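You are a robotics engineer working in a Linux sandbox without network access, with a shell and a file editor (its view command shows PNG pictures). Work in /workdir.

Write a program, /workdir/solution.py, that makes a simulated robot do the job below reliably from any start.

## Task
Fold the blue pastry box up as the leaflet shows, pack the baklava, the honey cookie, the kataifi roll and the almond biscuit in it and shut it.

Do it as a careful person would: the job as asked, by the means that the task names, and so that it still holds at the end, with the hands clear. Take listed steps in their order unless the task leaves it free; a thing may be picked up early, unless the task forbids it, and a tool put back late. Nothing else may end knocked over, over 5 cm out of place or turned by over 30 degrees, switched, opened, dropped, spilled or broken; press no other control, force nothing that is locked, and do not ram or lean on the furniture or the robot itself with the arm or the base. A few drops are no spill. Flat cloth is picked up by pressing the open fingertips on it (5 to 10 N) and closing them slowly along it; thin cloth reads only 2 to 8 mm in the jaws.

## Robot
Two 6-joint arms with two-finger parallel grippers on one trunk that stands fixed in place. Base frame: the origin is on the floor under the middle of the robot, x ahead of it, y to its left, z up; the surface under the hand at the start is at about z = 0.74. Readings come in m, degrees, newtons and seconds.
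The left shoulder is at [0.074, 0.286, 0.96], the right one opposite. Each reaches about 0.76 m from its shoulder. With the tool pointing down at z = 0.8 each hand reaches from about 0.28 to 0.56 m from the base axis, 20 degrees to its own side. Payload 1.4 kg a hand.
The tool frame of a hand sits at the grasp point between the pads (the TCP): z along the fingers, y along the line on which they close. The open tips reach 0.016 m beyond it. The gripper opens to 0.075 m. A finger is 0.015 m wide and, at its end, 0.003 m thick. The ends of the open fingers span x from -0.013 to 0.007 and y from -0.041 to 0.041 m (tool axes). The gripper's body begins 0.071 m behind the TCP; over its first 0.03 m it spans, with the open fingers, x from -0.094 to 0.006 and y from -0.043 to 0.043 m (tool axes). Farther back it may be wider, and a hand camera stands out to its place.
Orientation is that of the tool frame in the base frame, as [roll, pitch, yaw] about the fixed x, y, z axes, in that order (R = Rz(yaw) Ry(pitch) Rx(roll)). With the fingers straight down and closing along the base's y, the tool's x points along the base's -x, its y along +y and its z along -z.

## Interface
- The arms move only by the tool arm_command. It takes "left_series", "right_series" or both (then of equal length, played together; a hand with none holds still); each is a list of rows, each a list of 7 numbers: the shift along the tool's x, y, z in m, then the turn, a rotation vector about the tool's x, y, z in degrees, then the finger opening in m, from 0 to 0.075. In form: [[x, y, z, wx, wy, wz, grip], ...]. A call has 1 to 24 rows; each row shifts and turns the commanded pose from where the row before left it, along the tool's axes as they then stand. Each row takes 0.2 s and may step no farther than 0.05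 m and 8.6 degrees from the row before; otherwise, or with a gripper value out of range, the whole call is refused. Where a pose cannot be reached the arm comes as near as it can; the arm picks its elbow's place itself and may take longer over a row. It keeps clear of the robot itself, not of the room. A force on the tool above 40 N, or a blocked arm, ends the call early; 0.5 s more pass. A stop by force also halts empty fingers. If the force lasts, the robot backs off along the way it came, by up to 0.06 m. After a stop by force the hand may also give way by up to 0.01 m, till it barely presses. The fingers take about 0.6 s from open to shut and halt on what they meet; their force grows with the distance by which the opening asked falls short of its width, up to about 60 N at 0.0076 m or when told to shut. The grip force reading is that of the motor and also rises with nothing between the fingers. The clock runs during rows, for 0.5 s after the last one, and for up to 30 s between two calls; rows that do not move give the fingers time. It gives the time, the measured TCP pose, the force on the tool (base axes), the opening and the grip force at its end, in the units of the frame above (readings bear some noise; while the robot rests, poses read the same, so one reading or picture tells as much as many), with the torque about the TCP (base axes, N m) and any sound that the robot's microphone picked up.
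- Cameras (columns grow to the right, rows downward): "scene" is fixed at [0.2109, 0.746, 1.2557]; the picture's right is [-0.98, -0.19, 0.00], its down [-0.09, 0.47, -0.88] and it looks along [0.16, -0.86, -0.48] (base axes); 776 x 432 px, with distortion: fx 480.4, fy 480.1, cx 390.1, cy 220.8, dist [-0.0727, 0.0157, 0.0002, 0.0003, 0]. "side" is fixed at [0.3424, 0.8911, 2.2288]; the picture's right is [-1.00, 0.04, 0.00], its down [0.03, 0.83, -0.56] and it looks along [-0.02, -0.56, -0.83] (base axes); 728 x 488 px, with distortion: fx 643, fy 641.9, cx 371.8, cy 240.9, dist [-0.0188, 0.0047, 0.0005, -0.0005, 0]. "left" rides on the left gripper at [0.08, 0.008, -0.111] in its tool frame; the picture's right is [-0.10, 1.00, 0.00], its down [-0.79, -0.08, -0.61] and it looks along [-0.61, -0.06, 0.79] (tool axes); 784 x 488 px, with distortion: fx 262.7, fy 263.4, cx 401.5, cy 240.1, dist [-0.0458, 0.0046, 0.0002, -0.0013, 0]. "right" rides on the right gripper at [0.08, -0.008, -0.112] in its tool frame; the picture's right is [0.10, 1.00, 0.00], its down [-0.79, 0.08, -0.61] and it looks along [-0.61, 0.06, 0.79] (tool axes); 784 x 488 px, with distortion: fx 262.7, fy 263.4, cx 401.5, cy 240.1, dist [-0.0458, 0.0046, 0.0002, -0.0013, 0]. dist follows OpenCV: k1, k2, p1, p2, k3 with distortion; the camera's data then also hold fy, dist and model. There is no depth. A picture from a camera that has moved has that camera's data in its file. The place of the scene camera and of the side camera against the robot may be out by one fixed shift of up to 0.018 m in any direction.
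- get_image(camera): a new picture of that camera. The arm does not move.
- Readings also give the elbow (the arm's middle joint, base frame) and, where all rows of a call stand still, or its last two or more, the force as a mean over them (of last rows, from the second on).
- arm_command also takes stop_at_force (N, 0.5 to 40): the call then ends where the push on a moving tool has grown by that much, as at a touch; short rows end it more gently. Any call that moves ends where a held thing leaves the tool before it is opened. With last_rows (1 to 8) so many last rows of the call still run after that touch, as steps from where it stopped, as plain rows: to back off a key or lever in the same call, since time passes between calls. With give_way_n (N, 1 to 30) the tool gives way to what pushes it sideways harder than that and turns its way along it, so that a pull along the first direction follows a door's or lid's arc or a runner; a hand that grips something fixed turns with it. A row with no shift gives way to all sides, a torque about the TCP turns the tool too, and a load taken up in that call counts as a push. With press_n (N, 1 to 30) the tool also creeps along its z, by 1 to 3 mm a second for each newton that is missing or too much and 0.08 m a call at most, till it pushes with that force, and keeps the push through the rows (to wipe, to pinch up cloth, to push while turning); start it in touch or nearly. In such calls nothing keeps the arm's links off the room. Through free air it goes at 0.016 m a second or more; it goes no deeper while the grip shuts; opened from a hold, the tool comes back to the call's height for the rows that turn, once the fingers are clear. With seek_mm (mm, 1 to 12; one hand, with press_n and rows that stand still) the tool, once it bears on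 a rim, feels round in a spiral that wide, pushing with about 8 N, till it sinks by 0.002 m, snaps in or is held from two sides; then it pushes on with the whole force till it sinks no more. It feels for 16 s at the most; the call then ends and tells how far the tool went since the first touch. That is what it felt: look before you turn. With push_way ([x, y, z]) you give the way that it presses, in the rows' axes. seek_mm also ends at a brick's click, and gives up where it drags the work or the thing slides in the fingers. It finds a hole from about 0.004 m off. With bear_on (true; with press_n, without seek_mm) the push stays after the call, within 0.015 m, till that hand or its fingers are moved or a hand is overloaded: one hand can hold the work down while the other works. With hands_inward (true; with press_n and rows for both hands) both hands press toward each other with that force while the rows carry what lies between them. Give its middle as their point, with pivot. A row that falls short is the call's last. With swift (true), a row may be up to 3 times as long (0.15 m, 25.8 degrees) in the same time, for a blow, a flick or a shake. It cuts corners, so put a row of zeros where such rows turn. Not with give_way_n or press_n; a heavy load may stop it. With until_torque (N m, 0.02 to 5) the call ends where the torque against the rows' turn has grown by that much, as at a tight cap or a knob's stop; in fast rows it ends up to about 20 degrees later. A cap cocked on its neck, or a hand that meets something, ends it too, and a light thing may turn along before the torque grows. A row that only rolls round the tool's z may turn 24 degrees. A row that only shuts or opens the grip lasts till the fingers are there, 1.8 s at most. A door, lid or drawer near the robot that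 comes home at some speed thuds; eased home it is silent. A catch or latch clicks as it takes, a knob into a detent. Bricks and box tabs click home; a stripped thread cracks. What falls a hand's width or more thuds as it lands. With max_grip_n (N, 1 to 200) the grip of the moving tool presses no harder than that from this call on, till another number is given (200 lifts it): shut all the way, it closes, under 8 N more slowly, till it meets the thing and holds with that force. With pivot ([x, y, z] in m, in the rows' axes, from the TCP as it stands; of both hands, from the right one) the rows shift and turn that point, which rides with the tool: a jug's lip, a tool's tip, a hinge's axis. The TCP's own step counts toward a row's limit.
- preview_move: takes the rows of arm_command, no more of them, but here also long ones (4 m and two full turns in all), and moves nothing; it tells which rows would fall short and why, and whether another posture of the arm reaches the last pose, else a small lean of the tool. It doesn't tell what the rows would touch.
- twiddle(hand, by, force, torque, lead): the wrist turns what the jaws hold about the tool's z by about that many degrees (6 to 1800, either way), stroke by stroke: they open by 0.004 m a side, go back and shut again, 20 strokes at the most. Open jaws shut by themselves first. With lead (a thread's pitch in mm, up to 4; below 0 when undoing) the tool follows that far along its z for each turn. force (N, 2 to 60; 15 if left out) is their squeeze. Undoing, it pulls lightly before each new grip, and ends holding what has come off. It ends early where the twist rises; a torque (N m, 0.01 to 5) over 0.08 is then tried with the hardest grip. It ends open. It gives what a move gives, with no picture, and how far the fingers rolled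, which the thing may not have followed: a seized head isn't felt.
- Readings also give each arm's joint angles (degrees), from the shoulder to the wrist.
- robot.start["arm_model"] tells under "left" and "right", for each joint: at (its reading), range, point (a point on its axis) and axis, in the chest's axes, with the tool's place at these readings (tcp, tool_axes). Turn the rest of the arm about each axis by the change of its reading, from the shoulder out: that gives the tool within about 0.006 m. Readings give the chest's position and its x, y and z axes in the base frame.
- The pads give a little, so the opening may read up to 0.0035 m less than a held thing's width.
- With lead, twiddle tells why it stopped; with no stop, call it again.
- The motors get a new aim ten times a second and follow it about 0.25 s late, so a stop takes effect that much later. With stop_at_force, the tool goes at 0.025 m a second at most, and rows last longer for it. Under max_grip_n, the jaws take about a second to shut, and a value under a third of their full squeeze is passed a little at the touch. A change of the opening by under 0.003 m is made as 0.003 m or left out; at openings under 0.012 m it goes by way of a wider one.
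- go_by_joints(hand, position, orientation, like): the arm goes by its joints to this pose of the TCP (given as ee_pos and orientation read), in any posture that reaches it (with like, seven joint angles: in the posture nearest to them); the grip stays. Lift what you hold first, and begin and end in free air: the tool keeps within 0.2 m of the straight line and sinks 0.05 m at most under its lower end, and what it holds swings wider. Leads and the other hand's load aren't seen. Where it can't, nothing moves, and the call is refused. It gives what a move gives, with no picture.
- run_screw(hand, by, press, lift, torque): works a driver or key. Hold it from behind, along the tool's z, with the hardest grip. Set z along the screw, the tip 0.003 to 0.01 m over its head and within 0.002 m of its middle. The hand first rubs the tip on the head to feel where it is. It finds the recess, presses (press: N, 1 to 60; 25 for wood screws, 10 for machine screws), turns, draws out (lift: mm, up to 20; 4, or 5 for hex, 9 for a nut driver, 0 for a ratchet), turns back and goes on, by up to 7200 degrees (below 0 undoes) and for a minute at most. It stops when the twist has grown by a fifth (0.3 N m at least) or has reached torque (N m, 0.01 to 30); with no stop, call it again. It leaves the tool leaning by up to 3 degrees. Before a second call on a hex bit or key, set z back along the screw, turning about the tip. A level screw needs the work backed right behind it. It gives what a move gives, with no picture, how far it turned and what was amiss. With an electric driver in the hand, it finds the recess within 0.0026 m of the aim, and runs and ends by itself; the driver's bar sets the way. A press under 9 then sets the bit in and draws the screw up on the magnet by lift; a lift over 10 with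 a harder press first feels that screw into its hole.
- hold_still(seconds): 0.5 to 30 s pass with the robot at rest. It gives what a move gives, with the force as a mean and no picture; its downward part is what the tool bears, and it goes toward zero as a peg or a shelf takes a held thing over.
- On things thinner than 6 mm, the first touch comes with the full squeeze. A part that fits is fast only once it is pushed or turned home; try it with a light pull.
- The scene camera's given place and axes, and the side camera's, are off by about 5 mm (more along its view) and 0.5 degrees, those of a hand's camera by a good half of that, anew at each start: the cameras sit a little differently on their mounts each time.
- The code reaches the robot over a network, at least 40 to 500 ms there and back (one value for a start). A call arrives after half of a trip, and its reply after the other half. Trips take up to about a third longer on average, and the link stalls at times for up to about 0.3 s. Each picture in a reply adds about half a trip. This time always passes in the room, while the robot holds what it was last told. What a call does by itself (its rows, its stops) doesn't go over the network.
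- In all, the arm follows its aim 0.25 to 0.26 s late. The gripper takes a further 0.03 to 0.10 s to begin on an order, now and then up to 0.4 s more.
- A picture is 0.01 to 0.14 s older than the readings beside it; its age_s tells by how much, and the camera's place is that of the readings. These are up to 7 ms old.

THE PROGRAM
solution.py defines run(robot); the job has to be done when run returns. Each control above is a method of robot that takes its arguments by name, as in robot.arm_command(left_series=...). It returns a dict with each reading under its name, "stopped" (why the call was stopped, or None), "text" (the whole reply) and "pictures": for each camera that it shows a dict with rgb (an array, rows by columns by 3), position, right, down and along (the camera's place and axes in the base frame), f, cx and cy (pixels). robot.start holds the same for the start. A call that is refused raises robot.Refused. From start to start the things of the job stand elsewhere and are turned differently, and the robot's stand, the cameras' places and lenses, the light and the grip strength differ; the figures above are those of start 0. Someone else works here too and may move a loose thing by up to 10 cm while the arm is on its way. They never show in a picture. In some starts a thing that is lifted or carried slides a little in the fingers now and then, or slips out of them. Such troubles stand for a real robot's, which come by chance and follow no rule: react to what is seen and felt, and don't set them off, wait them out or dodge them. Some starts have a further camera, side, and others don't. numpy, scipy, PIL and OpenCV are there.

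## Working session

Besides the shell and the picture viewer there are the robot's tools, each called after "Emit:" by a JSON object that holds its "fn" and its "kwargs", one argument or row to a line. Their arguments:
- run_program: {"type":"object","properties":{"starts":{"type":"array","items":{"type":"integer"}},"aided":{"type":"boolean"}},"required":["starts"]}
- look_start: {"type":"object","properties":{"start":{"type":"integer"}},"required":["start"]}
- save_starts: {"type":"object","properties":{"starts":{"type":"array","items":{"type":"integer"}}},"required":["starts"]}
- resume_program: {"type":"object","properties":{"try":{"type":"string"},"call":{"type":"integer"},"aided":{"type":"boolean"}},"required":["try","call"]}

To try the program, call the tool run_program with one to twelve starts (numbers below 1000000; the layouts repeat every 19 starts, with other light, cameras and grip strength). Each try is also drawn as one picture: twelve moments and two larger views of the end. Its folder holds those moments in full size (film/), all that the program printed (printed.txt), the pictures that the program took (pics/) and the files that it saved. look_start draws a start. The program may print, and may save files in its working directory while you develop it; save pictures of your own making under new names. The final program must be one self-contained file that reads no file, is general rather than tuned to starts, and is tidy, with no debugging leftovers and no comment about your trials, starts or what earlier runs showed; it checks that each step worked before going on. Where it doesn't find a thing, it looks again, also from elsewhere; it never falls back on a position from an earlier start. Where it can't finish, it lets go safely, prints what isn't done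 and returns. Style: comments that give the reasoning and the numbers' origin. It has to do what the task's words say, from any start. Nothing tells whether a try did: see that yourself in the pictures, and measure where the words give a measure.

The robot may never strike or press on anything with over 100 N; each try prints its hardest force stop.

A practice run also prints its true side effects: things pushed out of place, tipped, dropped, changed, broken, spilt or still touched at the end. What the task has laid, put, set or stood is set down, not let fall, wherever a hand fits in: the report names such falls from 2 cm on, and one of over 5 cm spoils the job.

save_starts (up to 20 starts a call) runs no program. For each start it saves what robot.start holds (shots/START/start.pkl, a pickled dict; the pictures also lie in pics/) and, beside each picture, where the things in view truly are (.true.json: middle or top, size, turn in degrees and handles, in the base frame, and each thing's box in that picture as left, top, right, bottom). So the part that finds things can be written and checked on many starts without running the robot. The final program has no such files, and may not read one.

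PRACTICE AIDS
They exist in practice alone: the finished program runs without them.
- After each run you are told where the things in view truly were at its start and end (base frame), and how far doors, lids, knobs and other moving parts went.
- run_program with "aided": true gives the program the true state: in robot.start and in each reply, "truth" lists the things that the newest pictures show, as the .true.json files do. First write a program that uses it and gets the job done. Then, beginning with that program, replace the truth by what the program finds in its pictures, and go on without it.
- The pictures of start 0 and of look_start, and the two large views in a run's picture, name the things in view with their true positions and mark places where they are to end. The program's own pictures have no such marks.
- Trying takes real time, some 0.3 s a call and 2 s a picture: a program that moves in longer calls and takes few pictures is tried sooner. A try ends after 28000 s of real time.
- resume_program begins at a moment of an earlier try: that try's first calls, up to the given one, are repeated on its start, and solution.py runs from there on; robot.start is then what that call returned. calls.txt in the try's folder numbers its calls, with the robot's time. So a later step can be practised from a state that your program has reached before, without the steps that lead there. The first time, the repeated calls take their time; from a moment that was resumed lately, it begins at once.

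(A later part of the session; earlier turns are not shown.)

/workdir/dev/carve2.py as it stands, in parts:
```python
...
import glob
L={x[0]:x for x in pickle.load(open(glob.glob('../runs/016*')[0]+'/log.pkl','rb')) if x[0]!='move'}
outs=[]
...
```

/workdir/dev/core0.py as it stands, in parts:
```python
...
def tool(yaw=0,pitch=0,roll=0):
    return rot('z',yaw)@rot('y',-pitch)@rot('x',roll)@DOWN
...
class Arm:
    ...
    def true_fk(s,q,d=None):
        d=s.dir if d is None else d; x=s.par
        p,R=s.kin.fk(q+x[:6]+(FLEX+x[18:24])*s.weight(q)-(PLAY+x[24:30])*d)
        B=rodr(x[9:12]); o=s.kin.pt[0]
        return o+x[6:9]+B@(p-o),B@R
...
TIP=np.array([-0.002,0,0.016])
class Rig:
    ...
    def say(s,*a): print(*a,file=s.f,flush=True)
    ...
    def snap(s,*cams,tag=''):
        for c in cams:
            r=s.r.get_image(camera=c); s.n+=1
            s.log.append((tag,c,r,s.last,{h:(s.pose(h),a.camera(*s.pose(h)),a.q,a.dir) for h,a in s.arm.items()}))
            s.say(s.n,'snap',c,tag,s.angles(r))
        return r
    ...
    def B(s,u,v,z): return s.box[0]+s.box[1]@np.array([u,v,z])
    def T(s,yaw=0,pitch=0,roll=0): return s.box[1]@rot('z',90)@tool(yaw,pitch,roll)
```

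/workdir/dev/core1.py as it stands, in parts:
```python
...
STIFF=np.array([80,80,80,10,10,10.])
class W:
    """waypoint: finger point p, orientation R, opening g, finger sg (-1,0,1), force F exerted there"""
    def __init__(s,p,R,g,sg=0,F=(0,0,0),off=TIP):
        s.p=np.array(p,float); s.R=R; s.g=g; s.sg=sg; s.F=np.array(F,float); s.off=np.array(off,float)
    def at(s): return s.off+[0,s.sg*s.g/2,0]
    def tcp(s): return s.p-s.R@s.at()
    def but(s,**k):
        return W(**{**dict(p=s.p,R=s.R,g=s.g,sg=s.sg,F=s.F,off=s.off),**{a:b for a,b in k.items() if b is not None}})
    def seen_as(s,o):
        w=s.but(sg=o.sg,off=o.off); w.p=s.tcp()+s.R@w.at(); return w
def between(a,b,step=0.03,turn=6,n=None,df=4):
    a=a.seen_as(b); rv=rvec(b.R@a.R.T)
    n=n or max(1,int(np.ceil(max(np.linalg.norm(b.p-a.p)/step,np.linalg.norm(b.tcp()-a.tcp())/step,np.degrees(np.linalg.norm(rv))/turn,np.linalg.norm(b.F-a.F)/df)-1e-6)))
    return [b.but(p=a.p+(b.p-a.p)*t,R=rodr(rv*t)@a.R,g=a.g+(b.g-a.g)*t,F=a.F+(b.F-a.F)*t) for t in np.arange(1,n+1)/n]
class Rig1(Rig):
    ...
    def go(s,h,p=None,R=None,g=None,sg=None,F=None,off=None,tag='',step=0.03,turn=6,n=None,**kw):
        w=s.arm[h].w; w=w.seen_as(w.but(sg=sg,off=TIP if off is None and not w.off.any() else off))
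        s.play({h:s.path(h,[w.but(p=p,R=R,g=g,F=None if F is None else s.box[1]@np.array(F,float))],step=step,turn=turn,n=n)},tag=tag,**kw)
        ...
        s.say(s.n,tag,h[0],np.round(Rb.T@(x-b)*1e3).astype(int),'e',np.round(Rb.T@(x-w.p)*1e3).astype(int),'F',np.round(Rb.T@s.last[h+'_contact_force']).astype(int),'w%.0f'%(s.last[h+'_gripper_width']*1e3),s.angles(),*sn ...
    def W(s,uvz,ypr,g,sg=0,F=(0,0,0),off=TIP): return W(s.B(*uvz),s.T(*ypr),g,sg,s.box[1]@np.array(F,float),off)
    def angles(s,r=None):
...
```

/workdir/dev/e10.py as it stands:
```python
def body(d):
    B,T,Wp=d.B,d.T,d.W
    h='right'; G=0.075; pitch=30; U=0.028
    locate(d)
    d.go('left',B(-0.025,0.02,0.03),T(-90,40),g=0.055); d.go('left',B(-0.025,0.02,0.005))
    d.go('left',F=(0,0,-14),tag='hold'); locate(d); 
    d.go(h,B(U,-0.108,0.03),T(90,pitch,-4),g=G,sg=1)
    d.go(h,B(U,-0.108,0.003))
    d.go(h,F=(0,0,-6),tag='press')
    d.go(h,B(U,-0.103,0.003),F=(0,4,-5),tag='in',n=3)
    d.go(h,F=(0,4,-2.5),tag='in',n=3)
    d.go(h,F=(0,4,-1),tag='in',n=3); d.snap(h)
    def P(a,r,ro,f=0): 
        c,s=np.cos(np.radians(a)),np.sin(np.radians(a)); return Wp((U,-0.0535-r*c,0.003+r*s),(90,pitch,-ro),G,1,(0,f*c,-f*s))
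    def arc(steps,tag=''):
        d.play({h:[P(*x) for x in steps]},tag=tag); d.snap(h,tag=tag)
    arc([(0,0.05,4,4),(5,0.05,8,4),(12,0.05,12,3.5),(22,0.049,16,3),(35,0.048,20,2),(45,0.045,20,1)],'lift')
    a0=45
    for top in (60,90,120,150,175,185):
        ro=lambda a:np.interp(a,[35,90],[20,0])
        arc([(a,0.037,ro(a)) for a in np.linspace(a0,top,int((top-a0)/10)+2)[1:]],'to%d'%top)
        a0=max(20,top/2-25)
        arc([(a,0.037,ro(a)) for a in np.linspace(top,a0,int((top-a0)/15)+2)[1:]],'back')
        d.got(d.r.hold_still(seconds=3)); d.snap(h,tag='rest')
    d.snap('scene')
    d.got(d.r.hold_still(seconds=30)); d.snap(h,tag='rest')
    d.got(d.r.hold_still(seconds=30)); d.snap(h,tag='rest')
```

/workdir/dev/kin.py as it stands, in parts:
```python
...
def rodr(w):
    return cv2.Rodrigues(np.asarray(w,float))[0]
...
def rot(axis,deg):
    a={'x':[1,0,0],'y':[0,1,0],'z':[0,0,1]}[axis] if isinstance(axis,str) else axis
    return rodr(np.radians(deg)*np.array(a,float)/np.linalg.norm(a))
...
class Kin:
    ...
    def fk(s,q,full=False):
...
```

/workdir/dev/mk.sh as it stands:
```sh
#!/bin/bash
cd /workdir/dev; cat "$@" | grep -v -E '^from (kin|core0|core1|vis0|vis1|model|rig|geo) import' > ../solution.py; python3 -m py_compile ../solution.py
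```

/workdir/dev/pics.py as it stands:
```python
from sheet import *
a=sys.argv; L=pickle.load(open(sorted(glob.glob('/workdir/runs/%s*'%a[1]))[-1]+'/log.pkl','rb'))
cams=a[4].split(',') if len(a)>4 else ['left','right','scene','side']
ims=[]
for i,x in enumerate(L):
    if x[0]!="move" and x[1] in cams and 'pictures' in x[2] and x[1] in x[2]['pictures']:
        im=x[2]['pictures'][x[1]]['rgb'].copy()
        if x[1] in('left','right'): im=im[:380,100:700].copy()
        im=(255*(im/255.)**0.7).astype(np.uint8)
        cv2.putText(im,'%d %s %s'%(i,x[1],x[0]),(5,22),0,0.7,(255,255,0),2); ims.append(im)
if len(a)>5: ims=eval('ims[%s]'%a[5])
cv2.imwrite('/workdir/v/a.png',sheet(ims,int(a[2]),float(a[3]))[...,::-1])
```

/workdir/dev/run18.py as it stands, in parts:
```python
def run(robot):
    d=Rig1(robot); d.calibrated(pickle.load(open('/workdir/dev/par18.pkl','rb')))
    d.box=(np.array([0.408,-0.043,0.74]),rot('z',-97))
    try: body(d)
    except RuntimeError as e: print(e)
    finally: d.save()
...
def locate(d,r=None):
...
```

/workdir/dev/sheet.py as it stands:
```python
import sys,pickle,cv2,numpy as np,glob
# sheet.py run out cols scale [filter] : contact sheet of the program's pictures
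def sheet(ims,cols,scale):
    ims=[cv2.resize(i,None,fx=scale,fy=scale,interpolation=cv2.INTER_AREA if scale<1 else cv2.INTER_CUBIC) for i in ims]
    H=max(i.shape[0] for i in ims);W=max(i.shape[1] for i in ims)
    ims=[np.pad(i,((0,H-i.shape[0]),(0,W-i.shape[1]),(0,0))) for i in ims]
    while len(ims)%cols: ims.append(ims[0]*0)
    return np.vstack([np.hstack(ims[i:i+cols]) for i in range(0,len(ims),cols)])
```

View /workdir/v/a.png

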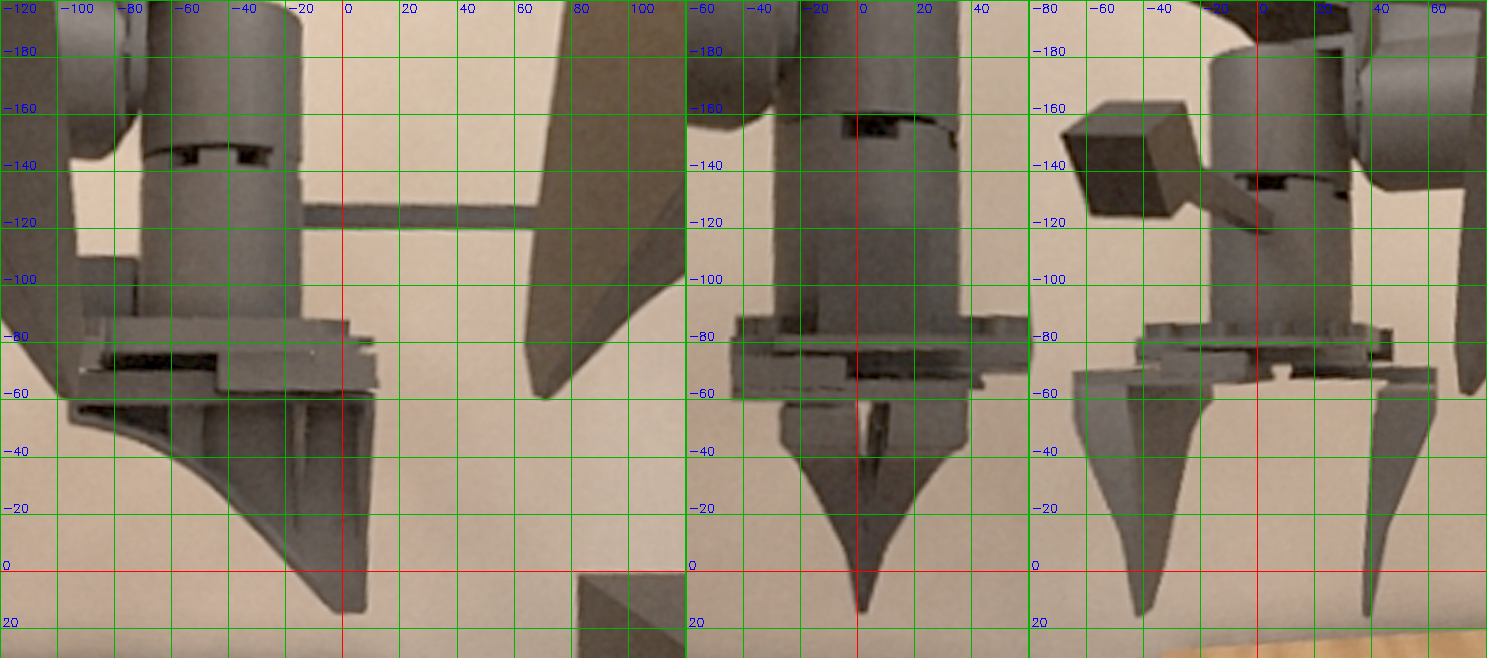

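```bash
cd /workdir/dev; cat > geo.py <<'E'
from core1 import *
from scipy.spatial import ConvexHull
class Cvx:
    def __init__(s,V,name,d=0.004):
        V=np.array(V,float); h=ConvexHull(V); s.V=V; s.name=name; s.tri=h.simplices; s.eq=h.equations
        E=np.unique(np.round(h.equations,6),axis=0); s.N=E[:,:3]; s.D=E[:,3]; P=[V]
        for t in h.simplices:
            for i in range(3):
                a,b=V[t[i]],V[t[(i+1)%3]]; n=int(np.linalg.norm(b-a)/d)
                if n>1: P.append(a+(b-a)*(np.arange(1,n)/n)[:,None])
        P=np.vstack(P); s.P=P[np.unique(np.round(P/d*2),axis=0,return_index=True)[1]]; s.c=V.mean(0); s.r=np.linalg.norm(V-s.c,axis=1).max()
    def sd(s,P): return (P@s.N.T+s.D).max(1)
def cbox(a,b): return [[x,y,z] for x in(a[0],b[0]) for y in (a[1],b[1]) for z in (a[2],b[2])]
def ccyl(a,b,r,n=10):
    a=np.array(a,float);b=np.array(b,float);d=(b-a)/np.linalg.norm(b-a);u=np.cross(d,[0.3,0.9,0.1]);u/=np.linalg.norm(u);v=np.cross(d,u)
    return [c+r*(np.cos(t)*u+np.sin(t)*v) for c in(a,b) for t in np.arange(n)*2*np.pi/n]
SEC=[(0.016,-0.003,0.006,0.0028),(0.0,-0.018,0.007,0.005),(-0.02,-0.037,0.008,0.009),(-0.04,-0.06,0.008,0.018),(-0.053,-0.093,0.008,0.024),(-0.068,-0.093,0.008,0.024)]
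FING={sg:[Cvx([[x,sg*y,z] for z,x0,x1,t in SEC[i:i+2] for x in(x0,x1) for y in(0,t)],'finger%d_%d'%(sg,i),0.002 if i<2 else 0.004) for i in range(5)] for sg in(-1,1)}
BODY=[Cvx(cbox((-0.093,-0.046,-0.089),(0.008,0.046,-0.062)),'body',0.006),Cvx(ccyl((-0.044,0,-0.089),(-0.044,0,-0.215),0.031),'motor',0.01),Cvx(cbox((-0.096,-0.015,-0.11),(-0.07,0.015,-0.089)),'lump',0.008),
      Cvx(cbox((-0.015,-0.012,-0.13),(0.08,0.012,-0.119)),'stalk',0.008),Cvx(cbox((0.07,-0.022,-0.14),(0.107,0.022,-0.103)),'cam',0.006)]
def hand(p,R,g):
    return [(c,p+R@[0,sg*g/2,0],R) for sg in(-1,1) for c in FING[sg]]+[(c,p,R) for c in BODY]
def handw(w): return hand(w.tcp(),w.R,w.g)
def armgeo(a,q):
    p,R,P,A=a.kin.fk(q,True); pt,Rt=a.true_fk(q); P=P+(pt-p); I=np.eye(3); z=np.zeros(3)
    w=pt+Rt@[-0.044,0,-0.19]
    return [(Cvx(ccyl(P[1],P[2],0.04,6),'upper',0.02),z,I),(Cvx(ccyl(P[2],P[3],0.04,6),'fore',0.02),z,I),(Cvx(ccyl(P[3],P[4],0.036,6),'l4',0.02),z,I),(Cvx(ccyl(P[4],w,0.036,6),'l5',0.02),z,I)]
def dist(A,B):
    best=(0.05,'','')
    for a,pa,Ra in A:
        for b,pb,Rb in B:
            if np.linalg.norm(pa+Ra@a.c-pb-Rb@b.c)-a.r-b.r>best[0]: continue
            d=min(b.sd((pa+a.P@Ra.T-pb)@Rb).min(),a.sd((pb+b.P@Rb.T-pa)@Ra).min())
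            if d<best[0]: best=(d,a.name,b.name)
    return best
def low(A,skip='finger'): return min(((p+c.V@R.T)[:,2].min(),c.name) for c,p,R in A if not (skip and c.name.startswith(skip)))
# panels: name -> parent, hinge point, axis, polygon (flat coordinates)
def mk_panels():
    P={'floor':(None,(0,0),(1,0),[(-.1005,-.0535),(.1005,-.0535),(.1005,.0535),(-.1005,.0535)]),
       'fw':('floor',(0,-.0535),(-1,0),[(-.0983,-.0535),(.0983,-.0535),(.0983,-.1031),(-.0983,-.1031)]),
       'bw':('floor',(0,.0535),(1,0),[(-.0983,.0535),(.0983,.0535),(.0983,.1034),(-.0983,.1034)]),
       'l':('bw',(0,.1034),(1,0),[(-.0925,.1034),(.0925,.1034),(.0925,.2079),(-.0925,.2079)]),
       'tf':('l',(0,.2079),(1,0),[(s*u,v) for s in(1,-1) for u,v in[(.088,.2079),(.0876,.2348),(.082,.2458),(.0709,.2522)]])}
    for n,s in(('r',1),('l',-1)):
        m=lambda L:[(s*u,v) for u,v in L]; ax=(0,-s)
        P[n+'ow']=('floor',(s*.1005,0),ax,m([(.1005,-.054),(.1508,-.054),(.1508,.054),(.1005,.054)]))
        P[n+'wt']=(n+'ow',(s*.1508,0),ax,m([(.1508,-.052),(.1556,-.052),(.1556,.052),(.1508,.052)]))
        P[n+'iw']=(n+'wt',(s*.1556,0),ax,m([(.1556,-.0513),(.2041,-.048),(.2041,.048),(.1556,.0513)]))
        ear=[(.0983,.0555),(.1473,.058),(.1473,.086),(.1223,.1002),(.0983,.1016)]
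        P[n+'fe']=('fw',(s*.0983,0),ax,m([(u,-v) for u,v in ear])); P[n+'be']=('bw',(s*.0983,0),ax,m(ear))
        P[n+'lw']=('l',(s*.0925,0),ax,m([(.0925,.1055),(.1008,.1073),(.1115,.1148),(.1212,.1268),(.1339,.1509),(.1337,.1888),(.0925,.2034)]))
    return P
PAN=mk_panels(); PC={k:Cvx([[u,v,z] for u,v in x[3] for z in(-0.0008,0.0008)],k) for k,x in PAN.items()}
def panel_frames(ang,box):
    F={}
    for k,(par,o,ax,_) in PAN.items():
        if par is None: F[k]=(box[0]+[0,0,0.0008],box[1]); continue
        p,R=F[par]; o=np.r_[o,0]; Rl=rodr(np.radians(ang.get(k,0))*np.r_[ax,0.]); F[k]=(p+R@(o-Rl@o),R@Rl)
    return F
def boxgeo(ang,box,only=None): return [(PC[k],p,R) for k,(p,R) in panel_frames(ang,box).items() if only is None or k in only]
def render(items,eye,at,size=(500,420),span=0.5):
    eye=np.array(eye,float); z=-eye/np.linalg.norm(eye); x=np.cross(z,[1e-3,0,1]); x/=np.linalg.norm(x); y=np.cross(z,x); C=np.array([x,y,z]); sc=size[0]/span
    im=np.full((size[1],size[0],3),255,np.uint8); Z=np.full((size[1],size[0]),9.); XX,YY=np.meshgrid(np.arange(size[0]),np.arange(size[1]))
    for col,A in items:
        for c,p,R in A:
            V=(p+c.V@R.T-at)@C.T*sc+[size[0]/2,size[1]/2,0]
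            for t,e in zip(c.tri,c.eq):
                n=C@R@e[:3]
                if n[2]>-1e-3: continue
                m=np.zeros(im.shape[:2],np.uint8); cv2.fillConvexPoly(m,np.round(V[t,:2]).astype(np.int32),1); j,i=np.nonzero(m)
                d=np.clip(V[t[0],2]-((i-V[t[0],0])*n[0]+(j-V[t[0],1])*n[1])/n[2],V[t,2].min(),V[t,2].max())/sc; k=d<Z[j,i]
                Z[j[k],i[k]]=d[k]; im[j[k],i[k]]=np.array(col)*(0.45+0.55*abs(n@[0.35,0.55,0.76]))
    return im
if __name__=='__main__':
    box=(np.array([0.408,-0.043,0.74]),rot('z',-97)); B=lambda *x:box[0]+box[1]@x; T=lambda *x:box[1]@rot('z',90)@tool(*x)
    for ul,pl,ur,pr in((-0.025,40,0.028,30),(-0.05,40,0.028,30),(-0.04,42,0.028,40),(-0.06,40,0.028,30)):
        L=handw(W(B(ul,0.02,0.005),T(-90,pl),0.055)); 
        print(ul,pl,ur,pr,[dist(L,handw(W(B(ur,v,z),T(90,pr,r),0.075,1))) for v,z,r in((-0.108,0.003,-4),(-0.05,0.04,0),(-0.016,0.004,0))],low(L))
    Rr=handw(W(B(0.028,-0.108,0.003),T(90,30,-4),0.075,1))
    it=[((255,160,90),boxgeo({'fw':30,'riw':50,'l':30,'rlw':60,'lfe':60},box)),((90,200,90),L),((120,120,230),Rr)]
    cv2.imwrite('../v/a.png',np.hstack([render(it,e,B(0,0,0.05)) for e in((-1,0.3,0.6),(0,-1,0.4),(0,0,1))]))
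E
python3 geo.py
```

```text
-0.025 40 0.028 30 [(np.float64(-0.006720620572741219), 'finger-1_4', 'finger-1_3'), (np.float64(0.0028945153037061074), 'lump', 'finger-1_3'), (np.float64(-0.006987731341111567), 'finger-1_4', 'finger1_4')] (np.float64(0.7660954392753256), 'cam')
-0.05 40 0.028 30 [(np.float64(0.00661132594226772), 'finger-1_3', 'finger-1_3'), (np.float64(0.005648563032670469), 'finger1_3', 'finger-1_3'), (np.float64(0.002105990855183036), 'finger-1_3', 'finger1_3')] (np.float64(0.7660954392753256), 'cam')
-0.04 42 0.028 40 [(np.float64(0.018040341907265986), 'finger-1_3', 'finger-1_4'), (np.float64(0.007340718860546706), 'finger1_3', 'finger-1_3'), (np.float64(0.01552668783615234), 'finger-1_4', 'finger1_3')] (np.float64(0.7604989981386944), 'cam')
-0.06 40 0.028 30 [(np.float64(0.01442623341785934), 'finger-1_3', 'finger-1_3'), (np.float64(0.0064020221735248874), 'finger1_3', 'finger-1_3'), (np.float64(0.00993223046640393), 'finger-1_3', 'finger1_3')] (np.float64(0.7660954392753256), 'cam')
```

View /workdir/v/a.png

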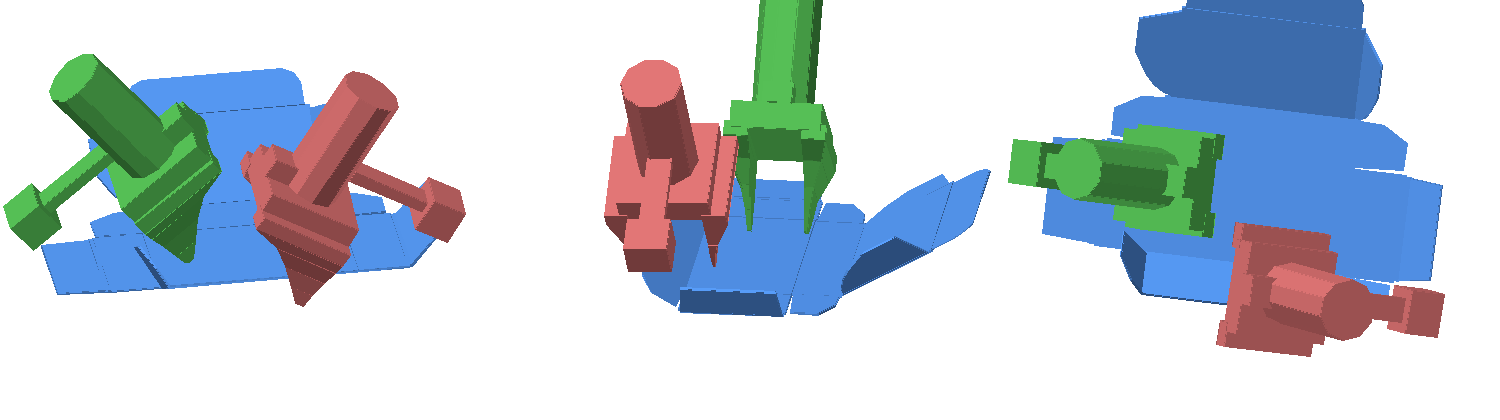

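```bash
cd /workdir/dev; sed -i "s/U=0.028/U=0.03/; s/pitch=30/pitch=35/; s/B(-0.025,0.02,0.03),T(-90,40),g=0.055/B(-0.06,0.035,0.03),T(-90,40),g=0.07/; s/B(-0.025,0.02,0.005)/B(-0.06,0.035,0.005)/; s/F=(0,4,/F=(0,3.5,/g" e10.py; ./mk.sh kin.py core0.py core1.py run18.py e10.py
```

```text
(no output)
```

Emit:
{"fn": "run_program", "kwargs": {
  "starts": [18],
  "aided": true
}}

```text
start 18: the program ran to its end; ended at 130 s after 53 calls; force stops 0; side effects: sweet box is still touched; sweet box back is still touched; picture: runs/017_start18/film.png
truly, at the start (base frame, m): blue pastry box middle [0.408, -0.043, 0.741], turned -97.0 degrees; baklava middle [0.404, 0.317, 0.759], turned -5.0 degrees; blue pastry box inside top [0.412, -0.043, 0.742], turned -97.0 degrees; honey cookie middle [0.416, 0.392, 0.759], turned -12.0 degrees; kataifi roll middle [0.54, -0.393, 0.759], turned -2.0 degrees; almond biscuit middle [0.536, -0.318, 0.759], turned 5.0 degrees; blue pastry box right front ear middle [0.316, -0.153, 0.741], turned to -0.0 degrees (shut 90.0, open 0.0); blue pastry box right outer wall middle [0.392, -0.168, 0.741], turned to 0.0 degrees (shut 90.0, open 0.0); blue pastry box front wall middle [0.331, -0.033, 0.741], turned to 0.0 degrees (shut 90.0, open 0.0); blue pastry box right wall top middle [0.388, -0.195, 0.741], turned to 0.0 degrees (shut 90.0, open 0.0); blue pastry box left front ear middle [0.348, 0.088, 0.741], turned to -0.0 degrees (shut 90.0, open 0.0); blue pastry box right inner wall middle [0.385, -0.221, 0.741], turned to 0.0 degrees (shut 90.0, open 0.0); blue pastry box right back ear middle [0.469, -0.173, 0.741], turned to 0.0 degrees (shut 90.0, open 0.0); blue pastry box left outer wall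 middle [0.424, 0.082, 0.741], turned to 0.0 degrees (shut 90.0, open 0.0); blue pastry box left wall top middle [0.428, 0.109, 0.741], turned to 0.0 degrees (shut 90.0, open 0.0); blue pastry box back wall middle [0.486, -0.053, 0.741], turned to -0.0 degrees (shut 90.0, open 0.0)
truly, at the end (base frame, m): blue pastry box middle [0.409, -0.043, 0.741], turned -97.0 degrees; baklava middle [0.404, 0.317, 0.759], turned -5.0 degrees; blue pastry box inside top [0.413, -0.044, 0.742], turned -97.0 degrees; honey cookie middle [0.416, 0.392, 0.759], turned -12.0 degrees; kataifi roll middle [0.54, -0.393, 0.759], turned -2.0 degrees; almond biscuit middle [0.536, -0.318, 0.759], turned 5.0 degrees; blue pastry box left outer wall middle [0.426, 0.082, 0.741], turned to 0.0 degrees (shut 90.0, open 0.0); blue pastry box left back ear middle [0.501, 0.067, 0.741], turned to 0.1 degrees (shut 90.0, open 0.0); blue pastry box front wall middle [0.332, -0.033, 0.741], turned to -0.0 degrees (shut 90.0, open 0.0); blue pastry box back wall middle [0.487, -0.053, 0.741], turned to 0.0 degrees (shut 90.0, open 0.0); blue pastry box left wall top middle [0.429, 0.109, 0.741], turned to -0.0 degrees (shut 90.0, open 0.0); blue pastry box right front ear middle [0.317, -0.154, 0.741], turned to -0.0 degrees (shut 90.0, open 0.0); blue pastry box right outer wall middle [0.393, -0.168, 0.741], turned to 0.0 degrees (shut 90.0, open 0.0); blue pastry box left inner wall middle [0.433, 0.135, 0.741], turned to -0.0 degrees (shut 90.0, open 0.0); blue pastry box left front ear middle [0.349, 0.087, 0.741], turned to 0.0 degrees (shut 90.0, open 0.0); blue pastry box right wall top middle [0.389, -0.195, 0.741], turned to -0.0 degrees (shut 90.0, open 0.0)
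truly, parts that move: blue pastry box right front ear turns from 90 (shut) to 0 (open) degrees: -0 at the start, -0 to -0 on the way, -0 at the end; blue pastry box right outer wall turns from 90 (shut) to 0 (open) degrees: 0 at the start, 0 to 0.1 on the way, 0 at the end; blue pastry box front wall turns from 90 (shut) to 0 (open) degrees: 0 at the start, 0 to 0 on the way, -0 at the end; blue pastry box right wall top turns from 90 (shut) to 0 (open) degrees: 0 at the start, 0 to 0 on the way, -0 at the end; blue pastry box left front ear turns from 90 (shut) to 0 (open) degrees: -0 at the start, -0 to -0 on the way, 0 at the end; blue pastry box right inner wall turns from 90 (shut) to 0 (open) degrees: 0 at the start, 0 to 0 on the way, 0 at the end; blue pastry box right back ear turns from 90 (shut) to 0 (open) degrees: 0 at the start, 0 to 0 on the way, 0 at the end; blue pastry box left outer wall turns from 90 (shut) to 0 (open) degrees: 0 at the start, 0 to 0.1 on the way, 0 at the end
```

```bash
cd /workdir/dev; cat ../runs/017*/log.txt; python3 pics.py 017 5 0.44 right
```

```text
1  l [-60  30  29] e [ 0 -5 -1] F [-1 -2  0] w72  box(0.408 -0.043 0.741 y-97 t0)
2  l [-60  34   6] e [ 0 -1  1] F [0 0 2] w69 
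3 hold l [-63  32   3] e [-3 -3 -2] F [-1 -4 19] w69 
4  r [  31 -108   30] e [1 0 0] F [0 0 2] w75 
5  r [  32 -111    3] e [ 2 -3  0] F [ 2 -1  4] w75 
6 press r [  33 -111    2] e [ 3 -3 -1] F [ 3 -1 11] w75 
7 in r [  33 -109    2] e [ 3 -6 -1] F [ 1 -7  8] w75 
8 in r [  34 -106    2] e [ 4 -3 -1] F [ 3 -7  4] w75 
9 in r [  33 -100    3] e [3 3 0] F [ 2 -6  2] w75  box(0.409 -0.043 0.741 y-97 t0)
10 snap right  
11 lift r [ 35 -82  34] e [ 5  4 -1] F [ 0 -1 -1] w75 
12 snap right lift 
13 to60 r [ 30 -74  34] e [ 0 -2 -1] F [ 1 -2  0] w75 
14 snap right to60 
15 back r [ 30 -87  16] e [0 2 0] F [1 1 0] w75 
16 snap right back 
18 snap right rest 
19 to90 r [ 30 -57  40] e [ 0 -3  0] F [ 0 -5  1] w75 
20 snap right to90 
21 back r [ 32 -87  15] e [2 2 0] F [1 0 2] w75 
22 snap right back 
24 snap right rest 
25 to120 r [ 30 -37  35] e [ 0 -2  0] F [ 1 -2  1] w75 
26 snap right to120 
27 back r [ 32 -83  23] e [ 2  1 -1] F [-2  3 -1] w75 
28 snap right back 
30 snap right rest 
31 to150 r [ 30 -23  22] e [ 0 -1  0] F [ 0 -2  0] w75 
32 snap right to150 
33 back r [ 31 -76  31] e [1 2 0] F [-2  3 -3] w75 
34 snap right back 
36 snap right rest 
37 to175 r [ 31 -19   6] e [ 1 -3  0] F [ 1 -3  2] w75 
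38 snap right to175 
39 back r [ 32 -69  36] e [2 1 1] F [-1  2 -2] w75 
40 snap right back 
42 snap right rest 
43 to185 r [ 30 -18   5] e [ 0 -2  5] F [ 0 -2  4] w75 
44 snap right to185 
45 back r [ 31 -65  37] e [1 2 0] F [-1  3 -1] w75 
46 snap right back 
48 snap right rest 
49 snap scene  
51 snap right rest 
53 snap right rest 
```

```bash
cd /workdir/dev; python3 - <<'E'
s=open('core1.py').read()
s=s.replace("class W:","""def tip_point(R):
    \"\"\"lowest point of the finger's end (rounded corners) in the tool's x-z plane\"\"\"
    dn=R.T@[0,0,-1.]; e=np.array([dn[0],0,dn[2]]); e/=np.linalg.norm(e)
    return np.array([0.0015+np.clip(e[0]*0.02,-0.003,0.003),0,0.014])+0.002*e
class W:""")
s=s.replace("def at(s): return s.off+[0,s.sg*s.g/2,0]","def at(s): return (tip_point(s.R) if s.off is None else s.off)+[0,s.sg*s.g/2,0]")
s=s.replace("F=(0,0,0),off=TIP):\n        s.p","F=(0,0,0),off=None):\n        s.p").replace("s.off=np.array(off,float)","s.off=None if off is None else np.array(off,float)")
s=s.replace("w=s.but(sg=o.sg,off=o.off); w.p","w=s.but(sg=o.sg); w.off=o.off; w.p")
s=s.replace("w=s.arm[h].w; w=w.seen_as(w.but(sg=sg,off=TIP if off is None and not w.off.any() else off))","w=s.arm[h].w; w=w.seen_as(W(w.p,w.R,w.g,w.sg if sg is None else sg,off=off))")
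s=s.replace("F=(0,0,0),off=TIP): return W","F=(0,0,0),off=None): return W")
s=s.replace("return [b.but(p=a.p+(b.p-a.p)*t,R=rodr(rv*t)@a.R,g=a.g+(b.g-a.g)*t,F=a.F+(b.F-a.F)*t) for","return [b.but(p=a.p+(b.p-a.p)*t,R=rodr(rv*t)@a.R,g=a.g+(b.g-a.g)*t,F=a.F+(b.F-a.F)*t) for")
open('core1.py','w').write(s)
E
cat > e13.py <<'E'
def body(d):
    B,T,Wp=d.B,d.T,d.W
    h='right'; G=0.075; U=0.04
    d.go('left',B(-0.25,0,0.15),T(-60,20))
    for pitch,N,mode in ((0,8,'pos'),(0,14,'pos'),(15,8,'pos'),(15,14,'pos'),(30,8,'pos'),(30,14,'pos'),(0,10,'force'),(15,10,'force'),(30,10,'force'),(-10,10,'pos')):
        locate(d); d.say('---',pitch,N,mode)
        d.go(h,B(U,-0.109,0.02),T(90,pitch,1),g=G,sg=1,max_grip_n=200); d.go(h,B(U,-0.109,0.0))
        d.go(h,F=(0,0,-N),sg=0,tag='press')
        g=0.063
        d.run(h,[Wp((U,-0.109+x/2,0.0005),(90,pitch,1),G-x,0,(0,0,-N)) for x in (0.004,0.008,0.012)],tag='bite'); locate(d,d.snap(h,tag='bite'))
        w=d.arm[h].w; w=w.seen_as(w.but(sg=-1))
        if mode=='pos':
            d.run(h,[w.but(R=T(90,pitch,r),g=x) for r,x in ((1,0.063),(4,0.060),(7,0.060),(10,0.057))],tag='roll')
        else:
            d.run(h,[w.but(R=T(90,pitch,r),g=x) for r,x in ((1,0.057),(1,0.057),(4,0.057),(7,0.057),(10,0.057))],tag='roll',max_grip_n=6)
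        d.snap(h,tag='%d %d %s'%(pitch,N,mode))
        d.go(h,F=(0,0,0),g=G); d.go(h,B(U,-0.04,0.03)); d.last=d.last|{'truth':d.snap(h)['truth']}; d.log.pop()
E
./mk.sh kin.py core0.py core1.py run18.py e13.py
```

```text
(no output)
```

Emit:
{"fn": "run_program", "kwargs": {
  "starts": [18],
  "aided": true
}}

```text
start 18: the program ran to its end; ended at 80 s after 85 calls; force stops 0; side effects: sweet box is still touched; picture: runs/018_start18/film.png
truly, at the start (base frame, m): blue pastry box middle [0.408, -0.043, 0.741], turned -97.0 degrees; baklava middle [0.404, 0.317, 0.759], turned -5.0 degrees; blue pastry box inside top [0.412, -0.043, 0.742], turned -97.0 degrees; honey cookie middle [0.416, 0.392, 0.759], turned -12.0 degrees; kataifi roll middle [0.54, -0.393, 0.759], turned -2.0 degrees; almond biscuit middle [0.536, -0.318, 0.759], turned 5.0 degrees; blue pastry box right front ear middle [0.316, -0.153, 0.741], turned to -0.0 degrees (shut 90.0, open 0.0); blue pastry box right outer wall middle [0.392, -0.168, 0.741], turned to 0.0 degrees (shut 90.0, open 0.0); blue pastry box front wall middle [0.331, -0.033, 0.741], turned to 0.0 degrees (shut 90.0, open 0.0); blue pastry box right wall top middle [0.388, -0.195, 0.741], turned to 0.0 degrees (shut 90.0, open 0.0); blue pastry box left front ear middle [0.348, 0.088, 0.741], turned to -0.0 degrees (shut 90.0, open 0.0); blue pastry box right inner wall middle [0.385, -0.221, 0.741], turned to 0.0 degrees (shut 90.0, open 0.0); blue pastry box right back ear middle [0.469, -0.173, 0.741], turned to 0.0 degrees (shut 90.0, open 0.0); blue pastry box left outer wall middle [0.424, 0.082, 0.741], turned to 0.0 degrees (shut 90.0, open 0.0); blue pastry box left wall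 top middle [0.428, 0.109, 0.741], turned to 0.0 degrees (shut 90.0, open 0.0); blue pastry box back wall middle [0.486, -0.053, 0.741], turned to -0.0 degrees (shut 90.0, open 0.0)
truly, at the end (base frame, m): blue pastry box middle [0.348, -0.029, 0.741], turned -102.0 degrees; baklava middle [0.404, 0.317, 0.759], turned -5.0 degrees; blue pastry box inside top [0.352, -0.029, 0.742], turned -102.0 degrees; honey cookie middle [0.416, 0.392, 0.759], turned -12.0 degrees; kataifi roll middle [0.54, -0.393, 0.759], turned -2.0 degrees; almond biscuit middle [0.536, -0.318, 0.759], turned 5.0 degrees; blue pastry box front wall middle [0.271, -0.012, 0.741], turned to 0.2 degrees (shut 90.0, open 0.0); blue pastry box right front ear middle [0.247, -0.131, 0.741], turned to 0.0 degrees (shut 90.0, open 0.0); blue pastry box right outer wall middle [0.321, -0.152, 0.741], turned to 0.0 degrees (shut 90.0, open 0.0); blue pastry box right wall top middle [0.316, -0.179, 0.741], turned to 0.0 degrees (shut 90.0, open 0.0); blue pastry box back wall middle [0.424, -0.045, 0.741], turned to -0.0 degrees (shut 90.0, open 0.0); blue pastry box right inner wall middle [0.31, -0.205, 0.741], turned to -0.0 degrees (shut 90.0, open 0.0); blue pastry box left front ear middle [0.298, 0.106, 0.741], turned to 0.0 degrees (shut 90.0, open 0.0); blue pastry box right back ear middle [0.398, -0.164, 0.741], turned to 0.3 degrees (shut 90.0, open 0.0); blue pastry box left outer wall middle [0.374, 0.095, 0.741], turned to 0.1 degrees (shut 90.0, open 0.0); blue pastry box left inner wall middle [0.385, 0.148, 0.741], turned to -0.0 degrees (shut 90.0, open 0.0)
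truly, parts that move: blue pastry box right front ear turns from 90 (shut) to 0 (open) degrees: -0 at the start, -0 to -0 on the way, 0 at the end; blue pastry box right outer wall turns from 90 (shut) to 0 (open) degrees: 0 at the start, 0 to 0.3 on the way, 0 at the end; blue pastry box front wall turns from 90 (shut) to 0 (open) degrees: 0 at the start, 0 to 9.7 on the way, 0.2 at the end; blue pastry box right wall top turns from 90 (shut) to 0 (open) degrees: 0 at the start, 0 to 0 on the way, 0 at the end; blue pastry box left front ear turns from 90 (shut) to 0 (open) degrees: -0 at the start, -0 to -0 on the way, 0 at the end; blue pastry box right inner wall turns from 90 (shut) to 0 (open) degrees: 0 at the start, 0 to 0 on the way, -0 at the end; blue pastry box right back ear turns from 90 (shut) to 0 (open) degrees: 0 at the start, 0 to 0.3 on the way, 0.3 at the end; blue pastry box left outer wall turns from 90 (shut) to 0 (open) degrees: 0 at the start, 0 to 0.2 on the way, 0.1 at the end
stopped bite
```

```bash
cd /workdir/dev; grep -E 'press|bite|roll|---|STOP|UNR' ../runs/018*/log.txt | grep -v snap; python3 pics.py 018 5 0.44 right
```

```text
--- 0 8 pos
4 press r [ 41 -72   0] e [ 1 -1  0] F [-2 -1 11] w75 
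5 bite r [ 40 -80  -1] e [ 0 23 -1] F [3 2 7] w62  box(0.406 -0.042 0.741 y-98 t0)
7 roll r [ 39 -53   0] e [-2 16  0] F [2 0 9] w56  box(0.404 -0.042 0.741 y-98 t0)
--- 0 14 pos
14 press r [ 40 -71  -2] e [ 0  0 -1] F [ 0 -2 16] w75 
15 bite r [ 39 -78  -1] e [-1 25 -2] F [ 2  4 14] w62  box(0.398 -0.041 0.741 y-98 t0)
17 roll r [ 38 -50  -1] e [-3 20 -1] F [ 3  0 12] w57 
--- 15 8 pos
24 press r [ 40 -70   0] e [0 1 0] F [ 0 -2 11] w74 
25 bite r [ 41 -77   0] e [ 1 26  0] F [1 6 6] w63  box(0.392 -0.041 0.741 y-98 t0)
27 roll r [ 39 -57   0] e [ 0 14  0] F [1 0 8] w57  box(0.391 -0.041 0.741 y-98 t0)
--- 15 14 pos
34 press r [ 42 -69  -2] e [ 2  3 -1] F [ 0 -3 18] w74 
35 bite r [ 42 -78  -1] e [ 2 25 -1] F [ 2  4 14] w62  box(0.387 -0.040 0.741 y-99 t0)
37 roll r [ 42 -49  -1] e [ 2 20 -1] F [ 1  0 16] w57  box(0.386 -0.040 0.741 y-99 t0)
--- 30 8 pos
44 press r [ 40 -71   0] e [1 0 0] F [ 2 -1 13] w75 
45 bite r [ 43 -80   0] e [ 3 23 -1] F [1 4 6] w63  box(0.380 -0.038 0.741 y-100 t0)
47 roll r [ 44 -58  -1] e [ 4 11 -1] F [2 0 7] w57  box(0.379 -0.038 0.741 y-100 t0)
--- 30 14 pos
54 press r [ 42 -70  -2] e [ 3  2 -2] F [ 2 -4 21] w74 
55 bite r [ 44 -79  -1] e [ 4 24 -2] F [ 2  4 13] w63  box(0.374 -0.035 0.741 y-100 t0)
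57 roll r [ 44 -50  -2] e [ 5 19 -2] F [ 1 -1 15] w57 
--- 0 10 force
64 press r [ 39 -70  -1] e [-1  2  0] F [ 0 -1 11] w75 
65 bite r [ 38 -77  -1] e [-2 26 -1] F [ 3  4 10] w63  box(0.369 -0.033 0.741 y-101 t0)
67 roll r [ 38 -51  -1] e [-2 19 -1] F [ 2  1 11] w57 
--- 15 10 force
74 press r [ 40 -72  -1] e [0 0 0] F [ 2 -3 14] w75 
75 bite r [ 40 -84  -4] e [ 0 19 -4] F [1 1 7] w63  box(0.354 -0.030 0.741 y-102 t0)
77 roll r [ 39 -47  -1] e [-1 14 -1] F [ 3  0 11] w60  fw=10
--- 30 10 force
84 press r [ 39 -70  -1] e [0 1 0] F [ 1 -2 18] w75 
STOP None ["right hand out of reach, approached as far as the arm can: row 2 (row 2: the arm would meet the robot's body; short by 0.015 m and 0.0 degrees)"]
```

```bash
cd /workdir/dev; sed -i 's|Wp((U,-0.109+x/2,0.0005)|Wp((U,-0.109+(G-x)/2,0.0005)|' e13.py; ./mk.sh kin.py core0.py core1.py run18.py e13.py
```

```text
(no output)
```

Emit:
{"fn": "run_program", "kwargs": {
  "starts": [18],
  "aided": true
}}

```text
start 18: the program ran to its end; ended at 92 s after 101 calls; force stops 0; side effects: none; picture: runs/019_start18/film.png
truly, at the start (base frame, m): blue pastry box middle [0.408, -0.043, 0.741], turned -97.0 degrees; baklava middle [0.404, 0.317, 0.759], turned -5.0 degrees; blue pastry box inside top [0.412, -0.043, 0.742], turned -97.0 degrees; honey cookie middle [0.416, 0.392, 0.759], turned -12.0 degrees; kataifi roll middle [0.54, -0.393, 0.759], turned -2.0 degrees; almond biscuit middle [0.536, -0.318, 0.759], turned 5.0 degrees; blue pastry box right front ear middle [0.316, -0.153, 0.741], turned to -0.0 degrees (shut 90.0, open 0.0); blue pastry box right outer wall middle [0.392, -0.168, 0.741], turned to 0.0 degrees (shut 90.0, open 0.0); blue pastry box front wall middle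 [0.331, -0.033, 0.741], turned to 0.0 degrees (shut 90.0, open 0.0); blue pastry box right wall top middle [0.388, -0.195, 0.741], turned to 0.0 degrees (shut 90.0, open 0.0); blue pastry box left front ear middle [0.348, 0.088, 0.741], turned to -0.0 degrees (shut 90.0, open 0.0); blue pastry box right inner wall middle [0.385, -0.221, 0.741], turned to 0.0 degrees (shut 90.0, open 0.0); blue pastry box right back ear middle [0.469, -0.173, 0.741], turned to 0.0 degrees (shut 90.0, open 0.0); blue pastry box left outer wall middle [0.424, 0.082, 0.741], turned to 0.0 degrees (shut 90.0, open 0.0); blue pastry box left wall top middle [0.428, 0.109, 0.741], turned to 0.0 degrees (shut 90.0, open 0.0); blue pastry box back wall middle [0.486, -0.053, 0.741], turned to -0.0 degrees (shut 90.0, open 0.0)
truly, at the end (base frame, m): blue pastry box middle [0.428, -0.043, 0.741], turned -96.0 degrees; baklava middle [0.404, 0.317, 0.759], turned -5.0 degrees; blue pastry box inside top [0.432, -0.043, 0.742], turned -96.0 degrees; honey cookie middle [0.416, 0.392, 0.759], turned -12.0 degrees; kataifi roll middle [0.54, -0.393, 0.759], turned -2.0 degrees; almond biscuit middle [0.536, -0.318, 0.759], turned 5.0 degrees; blue pastry box front wall middle [0.35, -0.035, 0.741], turned to 0.8 degrees (shut 90.0, open 0.0); blue pastry box right front ear middle [0.339, -0.156, 0.742], turned to 1.2 degrees (shut 90.0, open 0.0); blue pastry box right outer wall middle [0.415, -0.168, 0.741], turned to 0.3 degrees (shut 90.0, open 0.0); blue pastry box right wall top middle [0.412, -0.195, 0.741], turned to -0.1 degrees (shut 90.0, open 0.0); blue pastry box left front ear middle [0.364, 0.086, 0.741], turned to 0.3 degrees (shut 90.0, open 0.0); blue pastry box back wall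 middle [0.506, -0.051, 0.741], turned to -0.0 degrees (shut 90.0, open 0.0); blue pastry box right inner wall middle [0.409, -0.222, 0.741], turned to -0.1 degrees (shut 90.0, open 0.0); blue pastry box left inner wall middle [0.447, 0.136, 0.741], turned to -0.0 degrees (shut 90.0, open 0.0); blue pastry box right back ear middle [0.492, -0.172, 0.741], turned to 0.4 degrees (shut 90.0, open 0.0); blue pastry box left outer wall middle [0.441, 0.082, 0.741], turned to 0.1 degrees (shut 90.0, open 0.0)
truly, parts that move: blue pastry box right front ear turns from 90 (shut) to 0 (open) degrees: -0 at the start, -0 to 1.4 on the way, 1.2 at the end; blue pastry box right outer wall turns from 90 (shut) to 0 (open) degrees: 0 at the start, 0 to 0.5 on the way, 0.3 at the end; blue pastry box front wall turns from 90 (shut) to 0 (open) degrees: 0 at the start, -0.2 to 1 on the way, 0.8 at the end; blue pastry box right wall top turns from 90 (shut) to 0 (open) degrees: 0 at the start, -0.1 to 0 on the way, -0.1 at the end; blue pastry box left front ear turns from 90 (shut) to 0 (open) degrees: -0 at the start, -0 to 0.3 on the way, 0.3 at the end; blue pastry box right inner wall turns from 90 (shut) to 0 (open) degrees: 0 at the start, -0.1 to 0 on the way, -0.1 at the end; blue pastry box right back ear turns from 90 (shut) to 0 (open) degrees: 0 at the start, 0 to 0.4 on the way, 0.4 at the end; blue pastry box left outer wall turns from 90 (shut) to 0 (open) degrees: 0 at the start, 0 to 0.4 on the way, 0.1 at the end
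```

```bash
cd /workdir/dev; grep -E 'press|bite|roll|---|STOP|UNR' ../runs/019*/log.txt | grep -v snap; python3 pics.py 019 5 0.44 right
```

```text
--- 0 8 pos
4 press r [ 42 -72  -1] e [2 0 0] F [ 1 -2 13] w75 
5 bite r [ 40 -72  -1] e [ 0  6 -2] F [-1  2  8] w63  box(0.409 -0.043 0.741 y-97 t0)
7 roll r [ 40 -44   0] e [0 3 0] F [ 3 -2 10] w57  box(0.408 -0.043 0.741 y-97 t0)
--- 0 14 pos
14 press r [ 40 -70  -1] e [ 0  1 -1] F [-1 -2 16] w75 
15 bite r [ 38 -70  -2] e [-2  7 -3] F [ 0  1 12] w64  box(0.410 -0.043 0.741 y-97 t0)
17 roll r [ 37 -44  -1] e [-3  3 -1] F [ 1 -3 16] w56  box(0.412 -0.042 0.741 y-97 t0)
--- 15 8 pos
24 press r [ 39 -71   0] e [-1  1  0] F [ 0 -1 12] w74 
25 bite r [ 39 -71  -1] e [-1  7 -1] F [-1  2  5] w63  box(0.413 -0.043 0.741 y-97 t0)
27 roll r [ 39 -44   0] e [0 3 0] F [ 1 -1  9] w56 
--- 15 14 pos
34 press r [ 43 -69  -2] e [ 3  2 -1] F [ 0 -2 19] w75 
35 bite r [ 41 -71  -2] e [ 1  7 -3] F [-1  1 14] w63  box(0.414 -0.043 0.741 y-97 t0)
37 roll r [ 41 -45  -1] e [ 1  2 -1] F [ 1 -1 17] w57  box(0.415 -0.043 0.741 y-97 t0)
--- 30 8 pos
44 press r [ 41 -72   0] e [2 0 0] F [ 1 -1 12] w75 
45 bite r [ 42 -71  -1] e [ 2  6 -2] F [-1  3  6] w63 
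47 roll r [ 42 -43   0] e [3 3 0] F [ 1 -2  9] w57 
--- 30 14 pos
54 press r [ 45 -71  -2] e [ 5  0 -1] F [ 2 -5 20] w74 
55 bite r [ 44 -72  -2] e [ 4  6 -3] F [ 0  3 14] w63  box(0.418 -0.043 0.741 y-96 t0)
57 roll r [ 44 -45  -1] e [ 5  2 -1] F [ 1 -1 16] w57 
--- 0 10 force
64 press r [ 40 -71  -1] e [0 0 0] F [ 0 -2 13] w75 
65 bite r [ 39 -72  -1] e [-1  6 -2] F [-1  3  9] w63 
67 roll r [ 39 -44  -1] e [-1  2 -1] F [ 1 -2 11] w57 
--- 15 10 force
74 press r [ 39 -71   0] e [-1  1  0] F [-1 -2 15] w75 
75 bite r [ 39 -70  -2] e [-1  7 -2] F [-1  2  8] w64  box(0.421 -0.043 0.741 y-96 t0)
77 roll r [ 39 -44   0] e [0 4 0] F [ 0 -2 10] w59  box(0.422 -0.043 0.741 y-96 t0)
--- 30 10 force
84 press r [ 40 -71  -1] e [0 0 0] F [ 0 -1 15] w75 
85 bite r [ 41 -71  -2] e [ 1  7 -2] F [-2  1  7] w64  box(0.423 -0.044 0.741 y-96 t0)
87 roll r [ 40 -43  -1] e [ 1  5 -1] F [ 1 -2 11] w56 
--- -10 10 pos
94 press r [ 39 -70  -1] e [-1  2  0] F [ 1 -2 13] w75 
95 bite r [ 38 -71  -1] e [-2  7 -2] F [-1  2  9] w64  box(0.425 -0.043 0.741 y-96 t0)
97 roll r [ 37 -44   0] e [-3  3  0] F [ 2 -3 11] w57  box(0.427 -0.042 0.741 y-96 t0)
```

```bash
cd /workdir/dev; cat > zoom.py <<'E'
from sheet import *
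a=sys.argv; L=pickle.load(open(sorted(glob.glob('/workdir/runs/%s*'%a[1]))[-1]+'/log.pkl','rb'))
x0,y0,x1,y1=map(int,a[4].split(',')); cams=a[5].split(',')
ims=[]
for i,x in enumerate(L):
    if x[0]!='move' and x[1] in cams:
        im=x[2]['pictures'][x[1]]['rgb'][y0:y1,x0:x1]; im=cv2.resize((255*(im/255.)**0.7).astype(np.uint8),None,fx=float(a[3]),fy=float(a[3]),interpolation=cv2.INTER_CUBIC)
        cv2.putText(im,'%d %s'%(i,x[0]),(5,18),0,0.55,(255,255,0),2); ims.append(im)
if len(a)>6: ims=eval('ims[%s]'%a[6])
cv2.imwrite('/workdir/v/a.png',sheet(ims,int(a[2]),1)[...,::-1])
E
python3 zoom.py 019 4 2 310,130,490,260 right 0:12
```

```text
(no output)
```

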